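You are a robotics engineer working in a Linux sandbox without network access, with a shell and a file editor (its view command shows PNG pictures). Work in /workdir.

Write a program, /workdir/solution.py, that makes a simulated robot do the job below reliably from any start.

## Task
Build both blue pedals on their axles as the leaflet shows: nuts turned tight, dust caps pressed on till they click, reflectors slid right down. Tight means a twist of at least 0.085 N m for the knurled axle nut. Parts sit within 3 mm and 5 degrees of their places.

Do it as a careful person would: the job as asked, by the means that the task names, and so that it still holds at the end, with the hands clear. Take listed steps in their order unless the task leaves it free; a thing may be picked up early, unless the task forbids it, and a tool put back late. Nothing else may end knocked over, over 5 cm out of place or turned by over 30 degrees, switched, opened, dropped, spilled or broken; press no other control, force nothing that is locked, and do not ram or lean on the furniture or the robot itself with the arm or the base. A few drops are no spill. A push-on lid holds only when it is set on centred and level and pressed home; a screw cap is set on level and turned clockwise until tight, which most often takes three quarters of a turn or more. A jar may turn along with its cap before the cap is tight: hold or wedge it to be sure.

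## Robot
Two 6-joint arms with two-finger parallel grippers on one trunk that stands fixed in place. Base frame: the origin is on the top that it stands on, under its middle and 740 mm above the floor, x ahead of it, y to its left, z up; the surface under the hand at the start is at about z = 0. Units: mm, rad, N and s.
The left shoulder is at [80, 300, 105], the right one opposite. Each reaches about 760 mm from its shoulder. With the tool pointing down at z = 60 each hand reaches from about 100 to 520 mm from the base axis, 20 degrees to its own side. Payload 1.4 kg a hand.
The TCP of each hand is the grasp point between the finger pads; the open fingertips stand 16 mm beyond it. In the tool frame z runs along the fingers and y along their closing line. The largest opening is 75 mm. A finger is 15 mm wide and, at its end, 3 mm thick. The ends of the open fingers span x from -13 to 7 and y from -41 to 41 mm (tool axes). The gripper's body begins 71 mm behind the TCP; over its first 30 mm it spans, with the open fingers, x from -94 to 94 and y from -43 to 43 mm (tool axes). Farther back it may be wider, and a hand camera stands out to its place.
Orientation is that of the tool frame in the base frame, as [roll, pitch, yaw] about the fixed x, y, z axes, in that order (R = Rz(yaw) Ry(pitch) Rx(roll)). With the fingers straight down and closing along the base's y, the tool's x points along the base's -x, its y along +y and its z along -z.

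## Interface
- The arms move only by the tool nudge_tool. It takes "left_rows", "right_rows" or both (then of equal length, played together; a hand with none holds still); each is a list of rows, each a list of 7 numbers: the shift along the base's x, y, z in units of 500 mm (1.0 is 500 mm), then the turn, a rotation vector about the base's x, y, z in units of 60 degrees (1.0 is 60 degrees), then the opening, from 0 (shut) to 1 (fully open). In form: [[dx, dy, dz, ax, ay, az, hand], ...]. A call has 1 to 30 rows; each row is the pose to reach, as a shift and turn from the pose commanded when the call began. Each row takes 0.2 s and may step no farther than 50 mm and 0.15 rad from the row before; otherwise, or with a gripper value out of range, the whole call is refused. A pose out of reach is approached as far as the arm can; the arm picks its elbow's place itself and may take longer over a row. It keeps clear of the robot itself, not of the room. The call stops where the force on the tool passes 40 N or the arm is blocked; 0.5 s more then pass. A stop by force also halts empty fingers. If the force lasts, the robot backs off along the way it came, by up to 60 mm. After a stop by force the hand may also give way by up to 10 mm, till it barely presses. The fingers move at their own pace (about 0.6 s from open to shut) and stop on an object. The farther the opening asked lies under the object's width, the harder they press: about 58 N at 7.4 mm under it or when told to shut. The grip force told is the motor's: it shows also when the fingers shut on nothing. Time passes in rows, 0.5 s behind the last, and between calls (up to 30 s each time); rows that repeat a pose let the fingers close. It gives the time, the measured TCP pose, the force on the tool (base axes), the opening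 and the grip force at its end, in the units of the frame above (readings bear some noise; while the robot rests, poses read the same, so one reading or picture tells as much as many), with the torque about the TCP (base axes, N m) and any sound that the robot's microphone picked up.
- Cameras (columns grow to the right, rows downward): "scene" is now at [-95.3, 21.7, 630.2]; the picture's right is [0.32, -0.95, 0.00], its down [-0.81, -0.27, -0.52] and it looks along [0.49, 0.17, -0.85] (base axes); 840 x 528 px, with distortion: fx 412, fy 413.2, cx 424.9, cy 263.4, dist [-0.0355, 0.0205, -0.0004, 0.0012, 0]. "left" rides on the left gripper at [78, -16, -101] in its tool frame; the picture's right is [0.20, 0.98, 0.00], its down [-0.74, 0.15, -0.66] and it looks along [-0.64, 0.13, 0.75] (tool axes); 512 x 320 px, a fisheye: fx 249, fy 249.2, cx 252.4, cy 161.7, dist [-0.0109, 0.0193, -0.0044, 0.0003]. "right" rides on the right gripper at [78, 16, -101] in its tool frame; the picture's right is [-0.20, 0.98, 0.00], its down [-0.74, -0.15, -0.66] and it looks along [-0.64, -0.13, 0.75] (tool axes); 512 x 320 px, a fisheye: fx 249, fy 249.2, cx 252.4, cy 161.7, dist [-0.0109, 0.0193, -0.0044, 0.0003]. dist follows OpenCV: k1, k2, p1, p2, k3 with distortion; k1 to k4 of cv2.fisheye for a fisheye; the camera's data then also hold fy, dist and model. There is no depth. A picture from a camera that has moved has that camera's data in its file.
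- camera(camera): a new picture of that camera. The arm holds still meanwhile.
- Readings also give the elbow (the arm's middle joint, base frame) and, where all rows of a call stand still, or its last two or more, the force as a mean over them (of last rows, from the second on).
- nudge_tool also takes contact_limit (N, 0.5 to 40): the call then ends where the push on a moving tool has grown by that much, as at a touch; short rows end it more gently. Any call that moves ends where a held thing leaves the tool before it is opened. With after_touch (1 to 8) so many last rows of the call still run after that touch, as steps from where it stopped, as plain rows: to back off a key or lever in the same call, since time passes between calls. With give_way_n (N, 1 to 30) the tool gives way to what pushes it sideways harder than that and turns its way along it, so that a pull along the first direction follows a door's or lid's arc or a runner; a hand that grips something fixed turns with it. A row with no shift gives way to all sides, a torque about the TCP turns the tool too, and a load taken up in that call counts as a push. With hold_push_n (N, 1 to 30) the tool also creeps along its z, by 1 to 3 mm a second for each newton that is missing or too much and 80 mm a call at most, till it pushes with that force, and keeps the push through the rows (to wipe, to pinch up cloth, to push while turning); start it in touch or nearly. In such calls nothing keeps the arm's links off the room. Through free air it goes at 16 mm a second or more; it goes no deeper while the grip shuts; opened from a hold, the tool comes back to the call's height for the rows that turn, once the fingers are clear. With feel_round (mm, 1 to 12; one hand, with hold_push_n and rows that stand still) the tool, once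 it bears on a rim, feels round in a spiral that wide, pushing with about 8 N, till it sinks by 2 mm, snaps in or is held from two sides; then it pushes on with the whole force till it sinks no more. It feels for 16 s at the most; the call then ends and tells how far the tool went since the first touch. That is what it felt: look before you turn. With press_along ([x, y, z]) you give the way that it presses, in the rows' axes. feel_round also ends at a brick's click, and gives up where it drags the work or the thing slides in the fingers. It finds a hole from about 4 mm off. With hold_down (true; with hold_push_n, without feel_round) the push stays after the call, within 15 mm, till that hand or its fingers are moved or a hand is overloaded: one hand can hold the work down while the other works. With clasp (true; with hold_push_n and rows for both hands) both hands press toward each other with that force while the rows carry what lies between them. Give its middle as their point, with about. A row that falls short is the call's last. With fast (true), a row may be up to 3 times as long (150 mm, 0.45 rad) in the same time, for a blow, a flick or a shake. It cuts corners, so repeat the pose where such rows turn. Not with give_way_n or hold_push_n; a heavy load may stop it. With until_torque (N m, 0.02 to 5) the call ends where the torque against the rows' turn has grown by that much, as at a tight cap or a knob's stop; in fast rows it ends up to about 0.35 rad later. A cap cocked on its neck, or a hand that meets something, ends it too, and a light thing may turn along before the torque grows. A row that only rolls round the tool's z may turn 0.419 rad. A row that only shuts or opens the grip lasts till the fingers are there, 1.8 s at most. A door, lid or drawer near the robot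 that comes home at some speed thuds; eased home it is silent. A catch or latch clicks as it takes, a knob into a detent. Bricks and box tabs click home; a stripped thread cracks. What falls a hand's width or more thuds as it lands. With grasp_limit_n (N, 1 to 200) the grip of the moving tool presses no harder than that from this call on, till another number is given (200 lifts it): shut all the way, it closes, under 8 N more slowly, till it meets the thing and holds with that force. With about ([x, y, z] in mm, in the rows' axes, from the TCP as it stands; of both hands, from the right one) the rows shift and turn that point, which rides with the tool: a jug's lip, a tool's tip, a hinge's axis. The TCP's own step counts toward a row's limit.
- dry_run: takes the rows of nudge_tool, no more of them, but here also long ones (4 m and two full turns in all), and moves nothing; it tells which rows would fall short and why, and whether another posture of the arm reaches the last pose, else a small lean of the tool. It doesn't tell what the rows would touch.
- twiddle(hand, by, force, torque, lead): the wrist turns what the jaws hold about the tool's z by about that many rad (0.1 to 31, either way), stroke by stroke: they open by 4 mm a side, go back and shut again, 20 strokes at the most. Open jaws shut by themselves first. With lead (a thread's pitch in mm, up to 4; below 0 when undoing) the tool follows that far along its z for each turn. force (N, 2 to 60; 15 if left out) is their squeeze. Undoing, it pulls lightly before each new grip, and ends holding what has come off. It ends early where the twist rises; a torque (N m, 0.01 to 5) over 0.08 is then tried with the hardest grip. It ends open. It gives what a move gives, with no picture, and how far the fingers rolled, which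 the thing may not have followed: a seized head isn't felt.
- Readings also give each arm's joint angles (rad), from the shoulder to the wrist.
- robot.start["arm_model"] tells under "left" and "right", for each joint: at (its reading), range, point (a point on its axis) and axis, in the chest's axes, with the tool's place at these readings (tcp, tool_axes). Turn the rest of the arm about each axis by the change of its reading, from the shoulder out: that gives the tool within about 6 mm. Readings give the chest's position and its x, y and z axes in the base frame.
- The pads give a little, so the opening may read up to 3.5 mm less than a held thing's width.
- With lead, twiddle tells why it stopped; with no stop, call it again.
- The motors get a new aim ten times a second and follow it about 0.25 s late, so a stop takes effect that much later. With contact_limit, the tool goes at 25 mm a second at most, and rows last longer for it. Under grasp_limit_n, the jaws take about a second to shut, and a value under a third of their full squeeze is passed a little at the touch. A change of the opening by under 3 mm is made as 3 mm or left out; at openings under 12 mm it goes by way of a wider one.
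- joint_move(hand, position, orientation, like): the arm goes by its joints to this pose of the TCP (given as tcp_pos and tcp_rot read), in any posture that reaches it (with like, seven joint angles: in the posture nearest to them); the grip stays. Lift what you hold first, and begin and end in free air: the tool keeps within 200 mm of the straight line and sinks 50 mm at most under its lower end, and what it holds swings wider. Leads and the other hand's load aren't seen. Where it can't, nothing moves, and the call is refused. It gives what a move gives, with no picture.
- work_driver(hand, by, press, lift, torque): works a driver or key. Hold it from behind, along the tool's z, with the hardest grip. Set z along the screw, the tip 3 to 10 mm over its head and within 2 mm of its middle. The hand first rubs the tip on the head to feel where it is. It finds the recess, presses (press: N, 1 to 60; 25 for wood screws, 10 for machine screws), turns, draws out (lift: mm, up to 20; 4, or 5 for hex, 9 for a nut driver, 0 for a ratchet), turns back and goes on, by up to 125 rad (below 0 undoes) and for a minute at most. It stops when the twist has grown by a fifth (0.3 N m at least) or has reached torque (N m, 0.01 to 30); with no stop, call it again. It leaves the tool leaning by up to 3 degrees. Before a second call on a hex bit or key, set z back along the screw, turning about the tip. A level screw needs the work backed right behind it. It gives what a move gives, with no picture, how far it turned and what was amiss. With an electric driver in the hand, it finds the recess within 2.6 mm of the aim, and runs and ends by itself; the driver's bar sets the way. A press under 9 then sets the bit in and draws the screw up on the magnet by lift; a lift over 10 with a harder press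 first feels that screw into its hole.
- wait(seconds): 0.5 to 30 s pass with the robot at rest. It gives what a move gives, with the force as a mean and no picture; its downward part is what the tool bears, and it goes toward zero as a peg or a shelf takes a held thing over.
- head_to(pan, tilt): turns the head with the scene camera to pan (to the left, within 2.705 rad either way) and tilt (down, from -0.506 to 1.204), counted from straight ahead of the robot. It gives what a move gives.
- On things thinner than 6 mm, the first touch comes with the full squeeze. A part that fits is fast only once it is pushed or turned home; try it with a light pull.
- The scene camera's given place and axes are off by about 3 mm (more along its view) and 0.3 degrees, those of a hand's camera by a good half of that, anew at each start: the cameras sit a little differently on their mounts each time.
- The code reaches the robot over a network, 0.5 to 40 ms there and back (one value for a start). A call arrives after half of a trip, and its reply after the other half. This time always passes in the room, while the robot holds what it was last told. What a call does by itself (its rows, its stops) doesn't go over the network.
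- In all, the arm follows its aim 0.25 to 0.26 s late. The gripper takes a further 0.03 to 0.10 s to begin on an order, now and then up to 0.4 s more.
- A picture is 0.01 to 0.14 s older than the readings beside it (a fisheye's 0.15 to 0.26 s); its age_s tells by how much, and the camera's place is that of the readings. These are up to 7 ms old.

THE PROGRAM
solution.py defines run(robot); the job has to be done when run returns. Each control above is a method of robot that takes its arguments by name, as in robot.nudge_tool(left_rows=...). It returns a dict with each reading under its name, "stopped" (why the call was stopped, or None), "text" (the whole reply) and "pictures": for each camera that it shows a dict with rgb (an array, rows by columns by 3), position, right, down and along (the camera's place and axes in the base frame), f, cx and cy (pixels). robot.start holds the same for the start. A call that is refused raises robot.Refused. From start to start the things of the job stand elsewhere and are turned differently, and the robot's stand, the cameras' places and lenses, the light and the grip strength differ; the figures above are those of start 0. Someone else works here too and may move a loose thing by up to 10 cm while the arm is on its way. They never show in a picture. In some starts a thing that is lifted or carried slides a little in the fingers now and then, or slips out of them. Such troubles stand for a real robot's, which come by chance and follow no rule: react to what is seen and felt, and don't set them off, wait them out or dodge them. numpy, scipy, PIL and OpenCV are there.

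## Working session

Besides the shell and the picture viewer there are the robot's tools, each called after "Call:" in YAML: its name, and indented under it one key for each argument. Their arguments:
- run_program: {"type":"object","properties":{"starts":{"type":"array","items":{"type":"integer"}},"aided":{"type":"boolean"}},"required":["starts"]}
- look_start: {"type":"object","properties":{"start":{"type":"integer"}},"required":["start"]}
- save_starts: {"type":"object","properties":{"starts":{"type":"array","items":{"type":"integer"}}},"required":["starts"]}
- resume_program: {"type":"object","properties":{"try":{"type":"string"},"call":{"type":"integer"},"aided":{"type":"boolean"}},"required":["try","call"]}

Start 0 reads:
time: 0.0
left_tcp_pos: [399.5, 291.8, 115.0]
left_tcp_rot: [-3.124, 0.004, -3.136]
left_force: [-0.2, 0.6, -1.1]
left_ft_torque: [-0.01, -0.02, 0.0]
left_width: 74.9
left_gripper_force: 0.0
left_joint angles: [0.014, 0.433, 0.0, 1.335, 1.37, 1.553, 0.017]
left_elbow: [190.9, 298.0, 345.0]
right_tcp_pos: [400.0, -293.2, 121.8]
right_tcp_rot: [3.124, -0.007, 3.137]
right_force: [-0.2, -0.5, 0.4]
right_ft_torque: [0.03, -0.02, 0.06]
right_width: 74.9
right_gripper_force: 0.0
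right_joint angles: [0.009, 0.445, 0.0, 1.292, 1.41, 1.553, 0.016]
right_elbow: [194.0, -299.0, 343.3]
chest position: [-0.0, 0.1, 105.2]
chest axes: [[1.0, 0.0, 0.0], [0.0, 1.0, 0.0], [0.0, 0.0, 1.0]]
head pan, tilt: [0.323, 1.023]
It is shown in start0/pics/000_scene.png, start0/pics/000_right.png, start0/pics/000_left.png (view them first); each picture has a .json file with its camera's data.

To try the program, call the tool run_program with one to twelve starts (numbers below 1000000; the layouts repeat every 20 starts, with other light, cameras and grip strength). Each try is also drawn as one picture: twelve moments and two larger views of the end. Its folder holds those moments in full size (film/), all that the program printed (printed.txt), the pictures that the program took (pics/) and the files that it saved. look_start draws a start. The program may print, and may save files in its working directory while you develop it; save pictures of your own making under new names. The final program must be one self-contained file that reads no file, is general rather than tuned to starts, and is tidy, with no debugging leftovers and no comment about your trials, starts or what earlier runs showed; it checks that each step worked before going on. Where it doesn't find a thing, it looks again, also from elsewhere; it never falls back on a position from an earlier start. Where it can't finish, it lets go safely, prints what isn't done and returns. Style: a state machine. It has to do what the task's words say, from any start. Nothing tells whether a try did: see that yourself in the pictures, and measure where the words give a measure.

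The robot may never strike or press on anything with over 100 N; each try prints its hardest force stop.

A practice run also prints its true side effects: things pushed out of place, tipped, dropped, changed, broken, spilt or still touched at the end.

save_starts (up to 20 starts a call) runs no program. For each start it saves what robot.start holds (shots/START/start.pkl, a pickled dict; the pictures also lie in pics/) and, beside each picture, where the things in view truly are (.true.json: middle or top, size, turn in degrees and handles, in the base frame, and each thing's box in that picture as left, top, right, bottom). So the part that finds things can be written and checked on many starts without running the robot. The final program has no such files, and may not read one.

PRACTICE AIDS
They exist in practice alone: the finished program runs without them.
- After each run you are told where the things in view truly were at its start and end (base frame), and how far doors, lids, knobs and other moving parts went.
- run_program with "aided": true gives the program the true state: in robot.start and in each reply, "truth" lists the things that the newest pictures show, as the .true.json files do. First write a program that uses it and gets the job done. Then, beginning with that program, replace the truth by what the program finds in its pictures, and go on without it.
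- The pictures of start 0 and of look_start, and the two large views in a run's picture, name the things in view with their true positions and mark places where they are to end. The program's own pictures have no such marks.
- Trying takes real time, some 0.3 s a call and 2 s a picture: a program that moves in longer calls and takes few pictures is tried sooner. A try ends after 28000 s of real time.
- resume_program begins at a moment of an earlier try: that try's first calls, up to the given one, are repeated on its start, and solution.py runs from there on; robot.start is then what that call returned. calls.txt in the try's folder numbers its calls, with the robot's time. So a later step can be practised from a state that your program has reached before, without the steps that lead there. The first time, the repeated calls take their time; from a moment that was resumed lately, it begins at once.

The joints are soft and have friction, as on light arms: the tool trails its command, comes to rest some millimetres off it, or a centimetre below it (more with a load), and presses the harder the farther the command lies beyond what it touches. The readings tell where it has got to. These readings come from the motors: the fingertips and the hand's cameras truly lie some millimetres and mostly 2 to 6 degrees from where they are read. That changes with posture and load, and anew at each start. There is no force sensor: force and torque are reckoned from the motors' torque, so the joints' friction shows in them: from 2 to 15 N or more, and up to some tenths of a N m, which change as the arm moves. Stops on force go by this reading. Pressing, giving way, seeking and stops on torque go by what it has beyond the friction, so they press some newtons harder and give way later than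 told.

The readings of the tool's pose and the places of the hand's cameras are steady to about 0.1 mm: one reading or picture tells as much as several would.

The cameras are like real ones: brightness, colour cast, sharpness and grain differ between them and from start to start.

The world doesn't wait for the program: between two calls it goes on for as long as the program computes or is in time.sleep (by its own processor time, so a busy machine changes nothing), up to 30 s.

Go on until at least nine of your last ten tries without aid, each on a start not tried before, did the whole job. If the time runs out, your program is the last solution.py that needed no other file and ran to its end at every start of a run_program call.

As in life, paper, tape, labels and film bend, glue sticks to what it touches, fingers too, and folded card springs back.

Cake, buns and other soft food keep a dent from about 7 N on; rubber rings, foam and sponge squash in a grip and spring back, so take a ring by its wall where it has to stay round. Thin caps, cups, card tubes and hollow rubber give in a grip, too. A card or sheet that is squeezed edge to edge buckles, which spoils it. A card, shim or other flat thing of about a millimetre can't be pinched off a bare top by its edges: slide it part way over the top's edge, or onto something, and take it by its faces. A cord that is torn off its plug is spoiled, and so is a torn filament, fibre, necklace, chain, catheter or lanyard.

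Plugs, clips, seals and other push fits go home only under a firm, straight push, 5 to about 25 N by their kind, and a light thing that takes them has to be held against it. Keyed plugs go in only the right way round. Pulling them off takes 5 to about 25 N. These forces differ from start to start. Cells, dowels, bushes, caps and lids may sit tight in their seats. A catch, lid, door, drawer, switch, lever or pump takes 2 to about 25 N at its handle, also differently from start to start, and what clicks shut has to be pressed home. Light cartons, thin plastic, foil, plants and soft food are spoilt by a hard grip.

```bash
cd /workdir; ls -laR . | head -100; nproc; free -g; python3 -V; python3 -c "import cv2, scipy, numpy; print(cv2.__version__, scipy.__version__, numpy.__version__)"
```

```text
.:
total 16
drwxr-xr-x  4 agent agent 4096 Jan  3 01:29 .
drwxr-xr-x 22 root  root  4096 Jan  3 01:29 ..
drwxr-xr-x  2 agent agent 4096 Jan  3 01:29 pics
drwxr-xr-x  3 agent agent 4096 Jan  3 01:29 start0

./pics:
total 8
drwxr-xr-x 2 agent agent 4096 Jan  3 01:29 .
drwxr-xr-x 4 agent agent 4096 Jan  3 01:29 ..

./start0:
total 12
drwxr-xr-x 3 agent agent 4096 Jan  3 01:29 .
drwxr-xr-x 4 agent agent 4096 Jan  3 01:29 ..
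drwxr-xr-x 2 agent agent 4096 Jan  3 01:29 pics

./start0/pics:
total 1080
drwxr-xr-x 2 agent agent   4096 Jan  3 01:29 .
drwxr-xr-x 3 agent agent   4096 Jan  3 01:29 ..
-rw-r--r-- 1 agent agent    272 Jan  1  1970 000_left.json
-rw-r--r-- 1 agent agent 232015 Jan  1  1970 000_left.png
-rw-r--r-- 1 agent agent    273 Jan  1  1970 000_right.json
-rw-r--r-- 1 agent agent 236029 Jan  1  1970 000_right.png
-rw-r--r-- 1 agent agent    273 Jan  1  1970 000_scene.json
-rw-r--r-- 1 agent agent 612739 Jan  1  1970 000_scene.png
2
               total        used        free      shared  buff/cache   available
Mem:               3           0           3           0           0           3
Swap:              0           0           0
Python 3.13.15
4.12.0 1.16.1 2.3.5
```

View /workdir/start0/pics/000_scene.png

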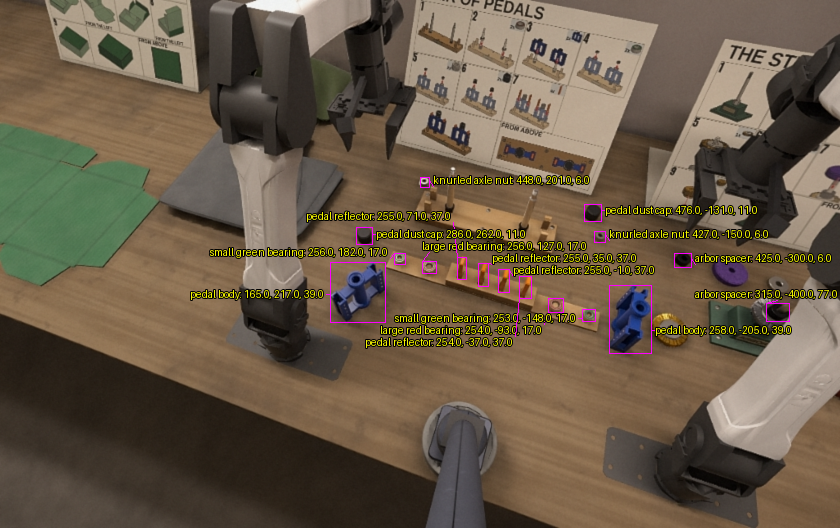

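View /workdir/start0/pics/000_right.png

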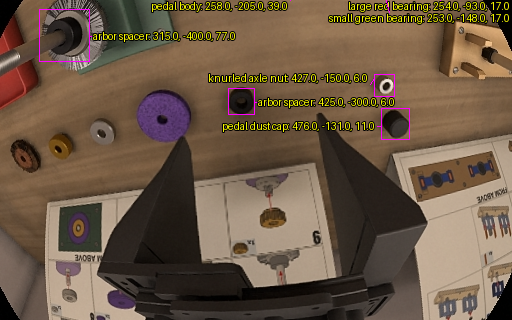

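View /workdir/start0/pics/000_left.png

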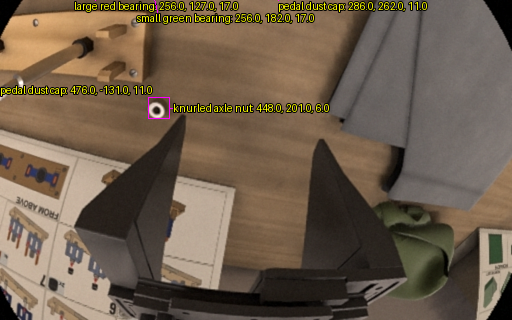

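Call:
save_starts:
  starts: [0,1,2,3,4,5,6,7,8,9,10,11,12,13,14,15,16,17,18,19]

```text
shots/0: start.pkl, pics/000_scene.true.json, pics/000_right.true.json, pics/000_left.true.json
shots/1: start.pkl, pics/000_scene.true.json, pics/000_right.true.json, pics/000_left.true.json
shots/2: start.pkl, pics/000_scene.true.json, pics/000_right.true.json, pics/000_left.true.json
shots/3: start.pkl, pics/000_scene.true.json, pics/000_right.true.json, pics/000_left.true.json
shots/4: start.pkl, pics/000_scene.true.json, pics/000_right.true.json, pics/000_left.true.json
shots/5: start.pkl, pics/000_scene.true.json, pics/000_right.true.json, pics/000_left.true.json
shots/6: start.pkl, pics/000_scene.true.json, pics/000_right.true.json, pics/000_left.true.json
shots/7: start.pkl, pics/000_scene.true.json, pics/000_right.true.json, pics/000_left.true.json
shots/8: start.pkl, pics/000_scene.true.json, pics/000_right.true.json, pics/000_left.true.json
shots/9: start.pkl, pics/000_scene.true.json, pics/000_right.true.json, pics/000_left.true.json
shots/10: start.pkl, pics/000_scene.true.json, pics/000_right.true.json, pics/000_left.true.json
shots/11: start.pkl, pics/000_scene.true.json, pics/000_right.true.json, pics/000_left.true.json
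shots/12: start.pkl, pics/000_scene.true.json, pics/000_right.true.json, pics/000_left.true.json
shots/13: start.pkl, pics/000_scene.true.json, pics/000_right.true.json, pics/000_left.true.json
shots/14: start.pkl, pics/000_scene.true.json, pics/000_right.true.json, pics/000_left.true.json
shots/15: start.pkl, pics/000_scene.true.json, pics/000_right.true.json, pics/000_left.true.json
shots/16: start.pkl, pics/000_scene.true.json, pics/000_right.true.json, pics/000_left.true.json
shots/17: start.pkl, pics/000_scene.true.json, pics/000_right.true.json, pics/000_left.true.json
shots/18: start.pkl, pics/000_scene.true.json, pics/000_right.true.json, pics/000_left.true.json
shots/19: start.pkl, pics/000_scene.true.json, pics/000_right.true.json, pics/000_left.true.json
```

```bash
cd /workdir; cat start0/pics/*.json; ls -R shots | head -30
```

```text
{"position": [321.5, 276.6, 217.4], "right": [-0.2067, 0.9782, -0.0184], "down": [0.7369, 0.168, 0.6549], "along": [0.6436, 0.1218, -0.7555], "f": 249.0, "cx": 252.4, "cy": 161.7, "fy": 249.2, "dist": [-0.0109, 0.0193, -0.0044, 0.0003], "model": "fisheye", "age_s": 0.239}{"position": [322.5, -278.6, 222.4], "right": [0.2092, 0.9778, 0.015], "down": [0.7425, -0.1687, 0.6482], "along": [0.6364, -0.1245, -0.7613], "f": 249.0, "cx": 252.4, "cy": 161.7, "fy": 249.2, "dist": [-0.0109, 0.0193, -0.0044, 0.0003], "model": "fisheye", "age_s": 0.196}{"position": [-95.3, 21.7, 630.2], "right": [0.3179, -0.9481, 0.0], "down": [-0.8089, -0.2712, -0.5217], "along": [0.4946, 0.1658, -0.8532], "f": 412.0, "cx": 424.9, "cy": 263.4, "fy": 413.2, "dist": [-0.0355, 0.0205, -0.0004, 0.0012, 0], "model": "radial", "age_s": 0.024}shots:
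0
1
10
11
12
13
14
15
16
17
18
19
2
3
4
5
6
7
8
9

shots/0:
pics
start.pkl

shots/0/pics:
000_left.json
000_left.png
000_left.true.json
```

```bash
cd /workdir; cat shots/0/pics/000_scene.true.json; echo; cat shots/0/pics/000_left.true.json; echo; python3 -c "
import pickle
s=pickle.load(open('shots/0/start.pkl','rb'))
for k,v in s.items():
    if k=='pictures':
        for c,p in v.items(): print(c,{a:(b if a!='rgb' else b.shape) for a,b in p.items()})
    else: print(k,':',v)
"
```

```text
{"time_s": 0.0, "things": [{"name": "large red bearing", "centre": [256.0, 127.0, 17.0], "size": [22.0, 22.0, 8.0], "yaw": -90.0, "tilt": 0, "foot_top_z": [13.0, 21.0], "box": [422, 261, 436, 273]}, {"name": "pedal body", "centre": [165.0, 217.0, 39.0], "size": [87.0, 30.0, 78.0], "yaw": 153.0, "tilt": 0, "foot_top_z": [0.0, 78.0], "box": [330, 262, 385, 322]}, {"name": "small green bearing", "centre": [256.0, 182.0, 17.0], "size": [19.0, 19.0, 7.0], "yaw": -90.0, "tilt": 0, "foot_top_z": [13.0, 20.0], "box": [394, 253, 405, 264]}, {"name": "pedal reflector", "centre": [255.0, 71.0, 37.0], "size": [7.0, 16.0, 64.0], "yaw": -90.0, "tilt": 0, "foot_top_z": [5.0, 69.0], "box": [457, 257, 466, 279]}, {"name": "pedal reflector", "centre": [255.0, 35.0, 37.0], "size": [7.0, 16.0, 64.0], "yaw": -90.0, "tilt": 0, "foot_top_z": [5.0, 69.0], "box": [478, 263, 488, 286]}, {"name": "large red bearing", "centre": [254.0, -93.0, 17.0], "size": [22.0, 22.0, 8.0], "yaw": -90.0, "tilt": 0, "foot_top_z": [13.0, 21.0], "box": [548, 298, 563, 312]}, {"name": "pedal body", "centre": [258.0, -205.0, 39.0], "size": [87.0, 30.0, 78.0], "yaw": 177.0, "tilt": 0, "foot_top_z": [0.0, 78.0], "box": [609, 285, 651, 353]}, {"name": "small green bearing", "centre": [253.0, -148.0, 17.0], "size": [19.0, 19.0, 7.0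], "yaw": -90.0, "tilt": 0, "foot_top_z": [13.0, 20.0], "box": [582, 309, 595, 321]}, {"name": "pedal reflector", "centre": [255.0, -1.0, 37.0], "size": [7.0, 16.0, 64.0], "yaw": -90.0, "tilt": 0, "foot_top_z": [5.0, 69.0], "box": [498, 269, 509, 292]}, {"name": "pedal reflector", "centre": [254.0, -37.0, 37.0], "size": [7.0, 16.0, 64.0], "yaw": -90.0, "tilt": 0, "foot_top_z": [5.0, 69.0], "box": [519, 276, 531, 298]}, {"name": "knurled axle nut", "centre": [448.0, 201.0, 6.0], "size": [18.0, 18.0, 11.0], "yaw": 96.0, "tilt": 0, "foot_top_z": [0.0, 11.0], "box": [420, 177, 429, 187]}, {"name": "pedal dust cap", "centre": [286.0, 262.0, 11.0], "size": [27.0, 27.0, 21.0], "yaw": 53.0, "tilt": 0, "foot_top_z": [0.0, 21.0], "box": [356, 227, 372, 244]}, {"name": "knurled axle nut", "centre": [427.0, -150.0, 6.0], "size": [18.0, 18.0, 11.0], "yaw": 131.0, "tilt": 0, "foot_top_z": [0.0, 11.0], "box": [594, 231, 605, 242]}, {"name": "pedal dust cap", "centre": [476.0, -131.0, 11.0], "size": [27.0, 27.0, 21.0], "yaw": 128.0, "tilt": 0, "foot_top_z": [0.0, 21.0], "box": [584, 204, 601, 221]}, {"name": "arbor spacer", "centre": [425.0, -300.0, 6.0], "size": [24.0, 24.0, 12.0], "yaw": -90.0, "tilt": 0, "foot_top_z": [0.0, 12.0], "box": [674, 253, 691, 267]}, {"name": "arbor spacer", "centre": [315.0, -400.0, 77.0], "size": [24.0, 24.0, 12.0], "yaw": -90.0, "tilt": 0, "foot_top_z": [71.0, 83.0], "box": [766, 303, 789, 321]}]}
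{"time_s": 0.0, "things": [{"name": "large red bearing", "centre": [256.0, 127.0, 17.0], "size": [22.0, 22.0, 8.0], "yaw": -90.0, "tilt": 0, "foot_top_z": [13.0, 21.0], "box": [74, -102, 116, -73]}, {"name": "pedal body", "centre": [165.0, 217.0, 39.0], "size": [87.0, 30.0, 78.0], "yaw": 153.0, "tilt": 0, "foot_top_z": [0.0, 78.0]}, {"name": "small green bearing", "centre": [256.0, 182.0, 17.0], "size": [19.0, 19.0, 7.0], "yaw": -90.0, "tilt": 0, "foot_top_z": [13.0, 20.0], "box": [137, -115, 177, -84]}, {"name": "pedal reflector", "centre": [255.0, 71.0, 37.0], "size": [7.0, 16.0, 64.0], "yaw": -90.0, "tilt": 0, "foot_top_z": [5.0, 69.0]}, {"name": "pedal reflector", "centre": [255.0, 35.0, 37.0], "size": [7.0, 16.0, 64.0], "yaw": -90.0, "tilt": 0, "foot_top_z": [5.0, 69.0]}, {"name": "large red bearing", "centre": [254.0, -93.0, 17.0], "size": [22.0, 22.0, 8.0], "yaw": -90.0, "tilt": 0, "foot_top_z": [13.0, 21.0]}, {"name": "pedal body", "centre": [258.0, -205.0, 39.0], "size": [87.0, 30.0, 78.0], "yaw": 177.0, "tilt": 0, "foot_top_z": [0.0, 78.0]}, {"name": "small green bearing", "centre": [253.0, -148.0, 17.0], "size": [19.0, 19.0, 7.0], "yaw": -90.0, "tilt": 0, "foot_top_z": [13.0, 20.0]}, {"name": "pedal reflector", "centre": [255.0, -1.0, 37.0], "size": [7.0, 16.0, 64.0], "yaw": -90.0, "tilt": 0, "foot_top_z": [5.0, 69.0]}, {"name": "pedal reflector", "centre": [254.0, -37.0, 37.0], "size": [7.0, 16.0, 64.0], "yaw": -90.0, "tilt": 0, "foot_top_z": [5.0, 69.0]}, {"name": "knurled axle nut", "centre": [448.0, 201.0, 6.0], "size": [18.0, 18.0, 11.0], "yaw": 96.0, "tilt": 0, "foot_top_z": [0.0, 11.0], "box": [148, 97, 169, 118]}, {"name": "pedal dust cap", "centre": [286.0, 262.0, 11.0], "size": [27.0, 27.0, 21.0], "yaw": 53.0, "tilt": 0, "foot_top_z": [0.0, 21.0], "box":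 [233, -75, 274, -38]}, {"name": "knurled axle nut", "centre": [427.0, -150.0, 6.0], "size": [18.0, 18.0, 11.0], "yaw": 131.0, "tilt": 0, "foot_top_z": [0.0, 11.0]}, {"name": "pedal dust cap", "centre": [476.0, -131.0, 11.0], "size": [27.0, 27.0, 21.0], "yaw": 128.0, "tilt": 0, "foot_top_z": [0.0, 21.0], "box": [-30, 87, -11, 114]}, {"name": "arbor spacer", "centre": [425.0, -300.0, 6.0], "size": [24.0, 24.0, 12.0], "yaw": -90.0, "tilt": 0, "foot_top_z": [0.0, 12.0]}, {"name": "arbor spacer", "centre": [315.0, -400.0, 77.0], "size": [24.0, 24.0, 12.0], "yaw": -90.0, "tilt": 0, "foot_top_z": [71.0, 83.0]}]}
stopped : None
text : time: 0.0
left_tcp_pos: [399.5, 291.8, 115.0]
left_tcp_rot: [-3.124, 0.004, -3.136]
left_force: [-0.2, 0.6, -1.1]
left_ft_torque: [-0.01, -0.02, 0.0]
left_width: 74.9
left_gripper_force: 0.0
left_joint angles: [0.014, 0.433, 0.0, 1.335, 1.37, 1.553, 0.017]
left_elbow: [190.9, 298.0, 345.0]
right_tcp_pos: [400.0, -293.2, 121.8]
right_tcp_rot: [3.124, -0.007, 3.137]
right_force: [-0.2, -0.5, 0.4]
right_ft_torque: [0.03, -0.02, 0.06]
right_width: 74.9
right_gripper_force: 0.0
right_joint angles: [0.009, 0.445, 0.0, 1.292, 1.41, 1.553, 0.016]
right_elbow: [194.0, -299.0, 343.3]
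chest position: [-0.0, 0.1, 105.2]
chest axes: [[1.0, 0.0, 0.0], [0.0, 1.0, 0.0], [0.0, 0.0, 1.0]]
head pan, tilt: [0.323, 1.023]
time : 0.0
left_tcp_pos : [399.5, 291.8, 115.0]
left_tcp_rot : [-3.124, 0.004, -3.136]
left_force : [-0.2, 0.6, -1.1]
left_ft_torque : [-0.01, -0.02, 0.0]
left_width : 74.9
left_gripper_force : 0.0
left_joint angles : [0.014, 0.433, 0.0, 1.335, 1.37, 1.553, 0.017]
left_elbow : [190.9, 298.0, 345.0]
right_tcp_pos : [400.0, -293.2, 121.8]
right_tcp_rot : [3.124, -0.007, 3.137]
right_force : [-0.2, -0.5, 0.4]
right_ft_torque : [0.03, -0.02, 0.06]
right_width : 74.9
right_gripper_force : 0.0
right_joint angles : [0.009, 0.445, 0.0, 1.292, 1.41, 1.553, 0.016]
right_elbow : [194.0, -299.0, 343.3]
chest position : [-0.0, 0.1, 105.2]
chest axes : [[1.0, 0.0, 0.0], [0.0, 1.0, 0.0], [0.0, 0.0, 1.0]]
head pan, tilt : [0.323, 1.023]
scene {'position': array([-95.3,  21.7, 630.2]), 'right': array([ 0.3179, -0.9481,  0.    ]), 'down': array([-0.8089, -0.2712, -0.5217]), 'along': array([ 0.4946,  0.1658, -0.8532]), 'f': 412.0, 'cx': 424.9, 'cy': 263.4, 'fy': 413.2, 'dist': array([-0.0355,  0.0205, -0.0004,  0.0012,  0.    ]), 'model': 'radial', 'age_s': 0.024, 'rgb': (528, 840, 3)}
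right {'position': array([ 322.5, -278.6,  222.4]), 'right': array([0.2092, 0.9778, 0.015 ]), 'down': array([ 0.7425, -0.1687,  0.6482]), 'along': array([ 0.6364, -0.1245, -0.7613]), 'f': 249.0, 'cx': 252.4, 'cy': 161.7, 'fy': 249.2, 'dist': array([-0.0109,  0.0193, -0.0044,  0.0003]), 'model': 'fisheye', 'age_s': 0.196, 'rgb': (320, 512, 3)}
left {'position': array([321.5, 276.6, 217.4]), 'right': array([-0.2067,  0.9782, -0.0184]), 'down': array([0.7369, 0.168 , 0.6549]), 'along': array([ 0.6436,  0.1218, -0.7555]), 'f': 249.0, 'cx': 252.4, 'cy': 161.7, 'fy': 249.2, 'dist': array([-0.0109,  0.0193, -0.0044,  0.0003]), 'model': 'fisheye', 'age_s': 0.239, 'rgb': (320, 512, 3)}
arm_model : {'left': {'at': [0.01309, 0.43284, 0.0, 1.3357, 1.37026, 1.55299, 0.01763], 'range': [[-2.58309, 3.01942], [-1.53589, 2.05949], [0.0, 0.0], [0.03491, 3.05433], [-1.53589, 1.53589], [0.03491, 3.10669], [-2.05949, 2.05949]], 'point': [[60.0, 300.0, -40.9], [80.0, 299.7, 0.0], [80.0, 299.7, 0.0], [190.7, 298.3, 239.7], [442.7, 294.9, 250.4], [482.4, 294.4, 176.5], [443.0, 294.3, 141.1]], 'axis': [[0.0, 0.0, -1.0], [0.0132, 0.9999, 0.0], [0.0, 0.0, 0.0], [0.0132, 0.9999, 0.0], [0.0132, 0.9999, 0.0], [0.9999, -0.0132, 0.003], [-0.0028, 0.0178, 0.9998]], 'slides': [False, False, False, False, False, False, False], 'tcp': [399.4, 291.8, 10.0], 'tool_axes': [[-1.0, -0.0045, -0.0027], [-0.0045, 0.9998, -0.0178], [0.0028, -0.0178, -0.9998]]}, 'right': {'at': [0.0096, 0.44576, 0.0, 1.29119, 1.41058, 1.55299, 0.01518], 'range': [[-2.58309, 3.01942], [-1.53589, 2.05949], [0.0, 0.0], [0.03491, 3.05433], [-1.53589, 1.53589], [0.03491, 3.10669], [-2.05949, 2.05949]], 'point': [[60.0, -300.0, -40.9], [80.0, -299.8, 0.0], [80.0, -299.8, 0.0], [193.8, -298.7, 238.2], [445.4, -296.3, 256.9], [484.4, -295.9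, 182.6], [444.7, -295.7, 147.6]], 'axis': [[0.0, 0.0, 1.0], [-0.0096, 1.0, 0.0], [0.0, 0.0, 0.0], [-0.0096, 1.0, 0.0], [-0.0096, 1.0, 0.0], [-0.9999, -0.0096, 0.006], [-0.0062, 0.0177, -0.9998]], 'slides': [False, False, False, False, False, False, False], 'tcp': [399.9, -293.1, 16.9], 'tool_axes': [[-1.0, 0.0057, 0.0063], [0.0058, 0.9998, 0.0177], [-0.0062, 0.0177, -0.9998]]}}
```

View /workdir/shots/0/pics/000_scene.png

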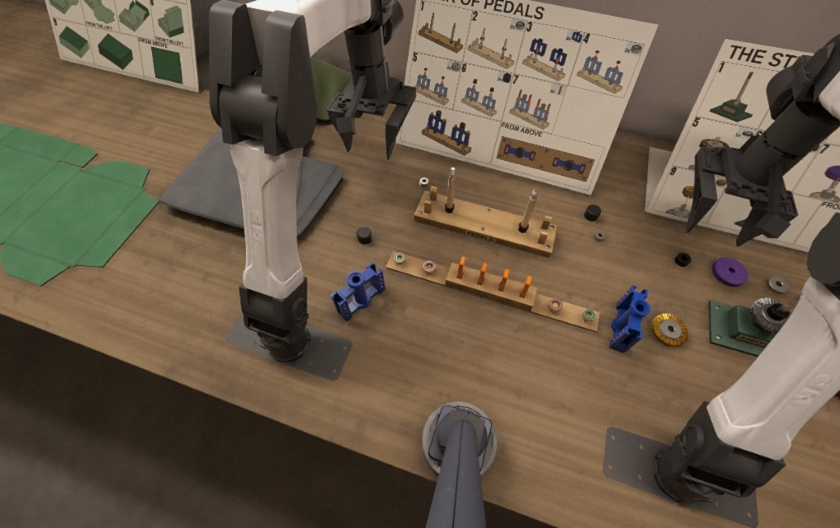

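```bash
cd /workdir; mkdir -p v; python3 -c "
import cv2, numpy as np
im=cv2.imread('shots/0/pics/000_scene.png')
cv2.imwrite('v/a.png',cv2.resize(im[0:200,390:670],None,fx=5,fy=5,interpolation=cv2.INTER_CUBIC))
cv2.imwrite('v/b.png',cv2.resize(im[150:360,320:670],None,fx=4,fy=4,interpolation=cv2.INTER_CUBIC))
for k in range(0,20,4):
    ims=[cv2.imread(f'shots/{i}/pics/000_scene.png') for i in range(k,k+4)]
    cv2.imwrite(f'v/s{k}.png',np.vstack([np.hstack(ims[:2]),np.hstack(ims[2:])]))
"
python3 -c "
import json
for i in range(20):
    t=json.load(open(f'/workdir/shots/{i}/pics/000_scene.true.json'))['things']
    j=json.load(open(f'/workdir/shots/{i}/pics/000_scene.json'))
    print(i, j['position'], j['along'])
    print('   ', '; '.join(f\"{x['name'].split()[-1] if 'bearing' not in x['name'] else x['name'].split()[1]} {int(x['centre'][0])},{int(x['centre'][1])},{int(x['centre'][2])} y{int(x['yaw'])}\" for x in t))
"
```

```text
0 [-95.3, 21.7, 630.2] [0.4946, 0.1658, -0.8532]
    red 256,127,17 y-90; body 165,217,39 y153; green 256,182,17 y-90; reflector 255,71,37 y-90; reflector 255,35,37 y-90; red 254,-93,17 y-90; body 258,-205,39 y177; green 253,-148,17 y-90; reflector 255,-1,37 y-90; reflector 254,-37,37 y-90; nut 448,201,6 y96; cap 286,262,11 y53; nut 427,-150,6 y131; cap 476,-131,11 y128; spacer 425,-300,6 y-90; spacer 315,-400,77 y-90
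1 [-91.0, 33.9, 640.9] [0.5756, 0.2821, -0.7676]
    red 271,241,17 y-84; body 163,111,39 y89; green 265,296,17 y-84; reflector 277,185,37 y-84; reflector 280,150,37 y-84; red 294,22,17 y-84; body 438,-101,39 y-144; green 300,-32,17 y-84; reflector 284,114,37 y-84; reflector 288,78,37 y-84; nut 451,222,6 y-172; cap 542,293,11 y55; nut 312,-100,6 y65; cap 255,-91,11 y18; spacer 425,-300,6 y-90; spacer 315,-400,77 y-90
2 [-86.7, -20.2, 639.7] [0.606, -0.1666, -0.7778]
    red 220,19,17 y-89; body 402,55,39 y-89; green 219,74,17 y-89; reflector 220,-37,37 y-89; reflector 221,-73,37 y-89; red 222,-201,17 y-89; body 275,-112,39 y-89; green 222,-256,17 y-89; reflector 221,-109,37 y-89; reflector 221,-145,37 y-89; nut 401,133,6 y-113; cap 218,201,11 y-8; nut 402,-73,6 y93; cap 426,-179,11 y125; spacer 375,-400,6 y-90; shorts 306,410,24 y-89
3 [-81.0, 9.2, 644.9] [0.675, 0.0787, -0.7336]
    red 238,171,17 y-96; body 417,227,39 y175; green 243,226,17 y-96; reflector 232,116,37 y-96; reflector 228,80,37 y-96; red 215,-48,17 y-96; body 394,-179,39 y-5; green 209,-102,17 y-96; reflector 224,44,37 y-96; reflector 221,8,37 y-96; nut 317,46,6 y-163; cap 318,266,11 y82; nut 443,-134,6 y12; cap 278,-174,11 y-47; spacer 425,-300,6 y-90; spacer 315,-400,77 y-90
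4 [-91.2, 9.4, 631.6] [0.5326, 0.0733, -0.8432]
    red 262,185,17 y-94; body 459,126,39 y-91; green 266,240,17 y-94; reflector 258,129,37 y-94; reflector 255,93,37 y-94; red 246,-35,17 y-94; body 310,-183,39 y77; green 242,-89,17 y-94; reflector 253,57,37 y-94; reflector 250,21,37 y-94; nut 315,5,6 y-155; cap 444,216,11 y120; nut 427,-99,6 y-74; cap 402,-182,11 y-11; spacer 425,-300,6 y-90; spacer 315,-400,77 y-90
5 [-91.6, 8.7, 631.0] [0.5263, 0.067, -0.8477]
    red 230,217,17 y-93; body 468,91,39 y-155; green 233,272,17 y-93; reflector 228,161,37 y-93; reflector 226,125,37 y-93; red 219,-2,17 y-93; body 406,-166,39 y-52; green 216,-57,17 y-93; reflector 224,89,37 y-93; reflector 222,53,37 y-93; nut 440,251,6 y-178; cap 305,193,11 y-166; nut 426,-65,6 y-126; cap 289,-80,11 y-128; spacer 315,-350,77 y-90; wheel 315,-350,65 y-90
6 [-94.4, 19.7, 630.5] [0.5022, 0.1506, -0.8515]
    red 228,97,17 y-87; body 428,277,39 y56; green 226,152,17 y-87; reflector 231,42,37 y-87; reflector 233,6,37 y-87; red 240,-122,17 y-87; body 453,-119,39 y-66; green 242,-177,17 y-87; reflector 235,-30,37 y-87; reflector 237,-66,37 y-87; nut 303,172,6 y70; cap 271,229,11 y82; nut 296,-125,6 y122; cap 371,-184,11 y-100; spacer 425,-300,6 y-90; spacer 315,-400,77 y-90
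7 [-94.2, -0.1, 627.6] [0.4876, -0.0005, -0.8731]
    red 260,165,17 y-92; body 297,309,39 y172; green 263,220,17 y-92; reflector 258,109,37 y-92; reflector 256,73,37 y-92; red 251,-55,17 y-92; body 126,-37,39 y31; green 248,-110,17 y-92; reflector 255,37,37 y-92; reflector 253,1,37 y-92; nut 418,235,6 y-111; cap 432,278,11 y13; nut 390,-173,6 y-178; cap 346,-248,11 y-48; spacer 425,-300,6 y-90; spacer 315,-400,77 y-90
8 [-81.7, 6.5, 643.6] [0.6643, 0.0549, -0.7454]
    red 243,135,17 y-94; body 414,300,39 y-17; green 247,190,17 y-94; reflector 238,80,37 y-94; reflector 236,44,37 y-94; red 226,-84,17 y-94; body 476,-3,39 y76; green 221,-139,17 y-94; reflector 233,8,37 y-94; reflector 230,-28,37 y-94; nut 310,168,6 y152; cap 224,258,11 y-106; nut 334,-105,6 y29; cap 385,-162,11 y117; spacer 425,-300,6 y-90; spacer 315,-400,77 y-90
9 [-80.3, 9.2, 646.3] [0.6868, 0.0792, -0.7226]
    red 204,181,17 y-92; body 418,260,39 y-46; green 205,236,17 y-92; reflector 202,125,37 y-92; reflector 201,89,37 y-92; red 196,-39,17 y-92; body 402,-138,39 y177; green 195,-94,17 y-92; reflector 199,53,37 y-92; reflector 198,17,37 y-92; nut 270,233,6 y134; cap 376,358,11 y71; nut 303,-58,6 y-6; cap 317,-157,11 y69; disc 375,-330,7 y-90; spacer 375,-250,6 y-90
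10 [-86.7, 28.1, 643.4] [0.6215, 0.238, -0.7464]
    red 245,244,17 y-88; body 468,285,39 y4; green 244,299,17 y-88; reflector 247,188,37 y-88; reflector 249,152,37 y-88; red 253,24,17 y-88; body 384,-177,39 y158; green 255,-31,17 y-88; reflector 250,116,37 y-88; reflector 251,80,37 y-88; nut 318,156,6 y6; cap 334,308,11 y-16; nut 461,-114,6 y-93; cap 246,-189,11 y109; spacer 425,-300,6 y-90; spacer 315,-400,77 y-90
11 [-92.7, 6.9, 629.5] [0.5103, 0.0518, -0.8584]
    red 170,31,17 y-90; body 397,156,39 y141; green 170,86,17 y-90; reflector 170,-25,37 y-90; reflector 169,-61,37 y-90; red 169,-189,17 y-90; body 430,-193,39 y107; green 168,-244,17 y-90; reflector 169,-97,37 y-90; reflector 169,-133,37 y-90; nut 235,78,6 y-49; cap 254,165,11 y-165; nut 260,-176,6 y147; cap 327,-272,11 y-169; spacer 375,-400,6 y-90; shorts 306,410,24 y-89
12 [-91.8, 3.5, 630.2] [0.5207, 0.0266, -0.8533]
    red 260,170,17 y-90; body 127,172,39 y-119; green 260,225,17 y-90; reflector 260,114,37 y-90; reflector 260,78,37 y-90; red 260,-50,17 y-90; body 466,31,39 y162; green 260,-105,17 y-90; reflector 260,42,37 y-90; reflector 260,6,37 y-90; nut 359,291,6 y-92; cap 315,203,11 y121; nut 405,-98,6 y-23; cap 404,-164,11 y-7; spacer 425,-300,6 y-90; spacer 315,-400,77 y-90
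13 [-94.1, -10.5, 628.6] [0.4948, -0.0791, -0.8654]
    red 227,192,17 y-92; body 468,137,39 y-134; green 230,247,17 y-92; reflector 225,136,37 y-92; reflector 224,100,37 y-92; red 218,-28,17 y-92; body 215,-200,39 y-18; green 216,-83,17 y-92; reflector 222,64,37 y-92; reflector 221,28,37 y-92; nut 381,286,6 y-91; cap 287,267,11 y-89; nut 313,-79,6 y21; cap 423,-121,11 y45; spacer 425,-300,6 y-90; spacer 315,-400,77 y-90
14 [-90.1, 2.8, 632.1] [0.5439, 0.0217, -0.8389]
    red 180,77,17 y-88; body 319,189,39 y-108; green 178,131,17 y-88; reflector 182,21,37 y-88; reflector 183,-15,37 y-88; red 188,-143,17 y-88; body 406,-76,39 y-82; green 190,-198,17 y-88; reflector 185,-51,37 y-88; reflector 186,-87,37 y-88; nut 255,43,6 y69; cap 407,222,11 y159; nut 251,-12,6 y57; cap 264,-183,11 y179; spacer 375,-350,6 y-90; disc 375,-430,7 y-90
15 [-82.7, -14.4, 643.7] [0.6559, -0.1219, -0.7449]
    red 260,166,17 y-80; body 449,174,39 y131; green 250,221,17 y-80; reflector 270,111,37 y-80; reflector 277,76,37 y-80; red 299,-50,17 y-80; body 421,-171,39 y-149; green 309,-104,17 y-80; reflector 283,40,37 y-80; reflector 289,5,37 y-80; nut 380,232,6 y-64; cap 366,298,11 y-72; nut 481,-50,6 y120; cap 229,-208,11 y51; spacer 425,-300,6 y-90; spacer 315,-400,77 y-90
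16 [-85.5, -7.4, 638.2] [0.6096, -0.0607, -0.7904]
    red 260,170,17 y-90; body 133,144,39 y-169; green 260,225,17 y-90; reflector 260,114,37 y-90; reflector 260,78,37 y-90; red 260,-50,17 y-90; body 428,-224,39 y102; green 260,-105,17 y-90; reflector 260,42,37 y-90; reflector 260,6,37 y-90; nut 315,56,6 y-22; cap 285,308,11 y-76; nut 321,-87,6 y-145; cap 336,-139,11 y-24; spacer 425,-300,6 y-90; spacer 315,-400,77 y-90
17 [-96.9, 9.5, 625.8] [0.4582, 0.0691, -0.8862]
    red 260,120,17 y-90; body 165,90,39 y-87; green 260,175,17 y-90; reflector 260,64,37 y-90; reflector 260,28,37 y-90; red 260,-100,17 y-90; body 464,-37,39 y104; green 260,-155,17 y-90; reflector 260,-8,37 y-90; reflector 260,-44,37 y-90; nut 339,264,6 y-30; cap 394,206,11 y-125; nut 341,-142,6 y-59; cap 473,-261,11 y126; spacer 425,-350,6 y-90; wheel 275,-330,6 y-90
18 [-95.1, 9.8, 627.5] [0.4811, 0.0728, -0.8736]
    red 281,136,17 y-96; body 456,119,39 y-128; green 286,190,17 y-96; reflector 275,80,37 y-96; reflector 271,44,37 y-96; red 258,-83,17 y-96; body 132,74,39 y-20; green 252,-138,17 y-96; reflector 267,8,37 y-96; reflector 264,-28,37 y-96; nut 341,252,6 y-172; cap 400,264,11 y-92; nut 398,-131,6 y56; cap 414,-213,11 y14; spacer 425,-300,6 y-90; spacer 315,-400,77 y-90
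19 [-91.8, 8.6, 630.8] [0.5241, 0.0662, -0.8491]
    red 246,214,17 y-87; body 452,145,39 y-87; green 243,269,17 y-87; reflector 250,158,37 y-87; reflector 252,122,37 y-87; red 259,-6,17 y-87; body 180,-127,39 y-81; green 262,-61,17 y-87; reflector 254,86,37 y-87; reflector 256,50,37 y-87; nut 320,101,6 y83; cap 408,273,11 y64; nut 307,45,6 y104; cap 413,-211,11 y-154; spacer 425,-300,6 y-90; spacer 315,-400,77 y-90
```

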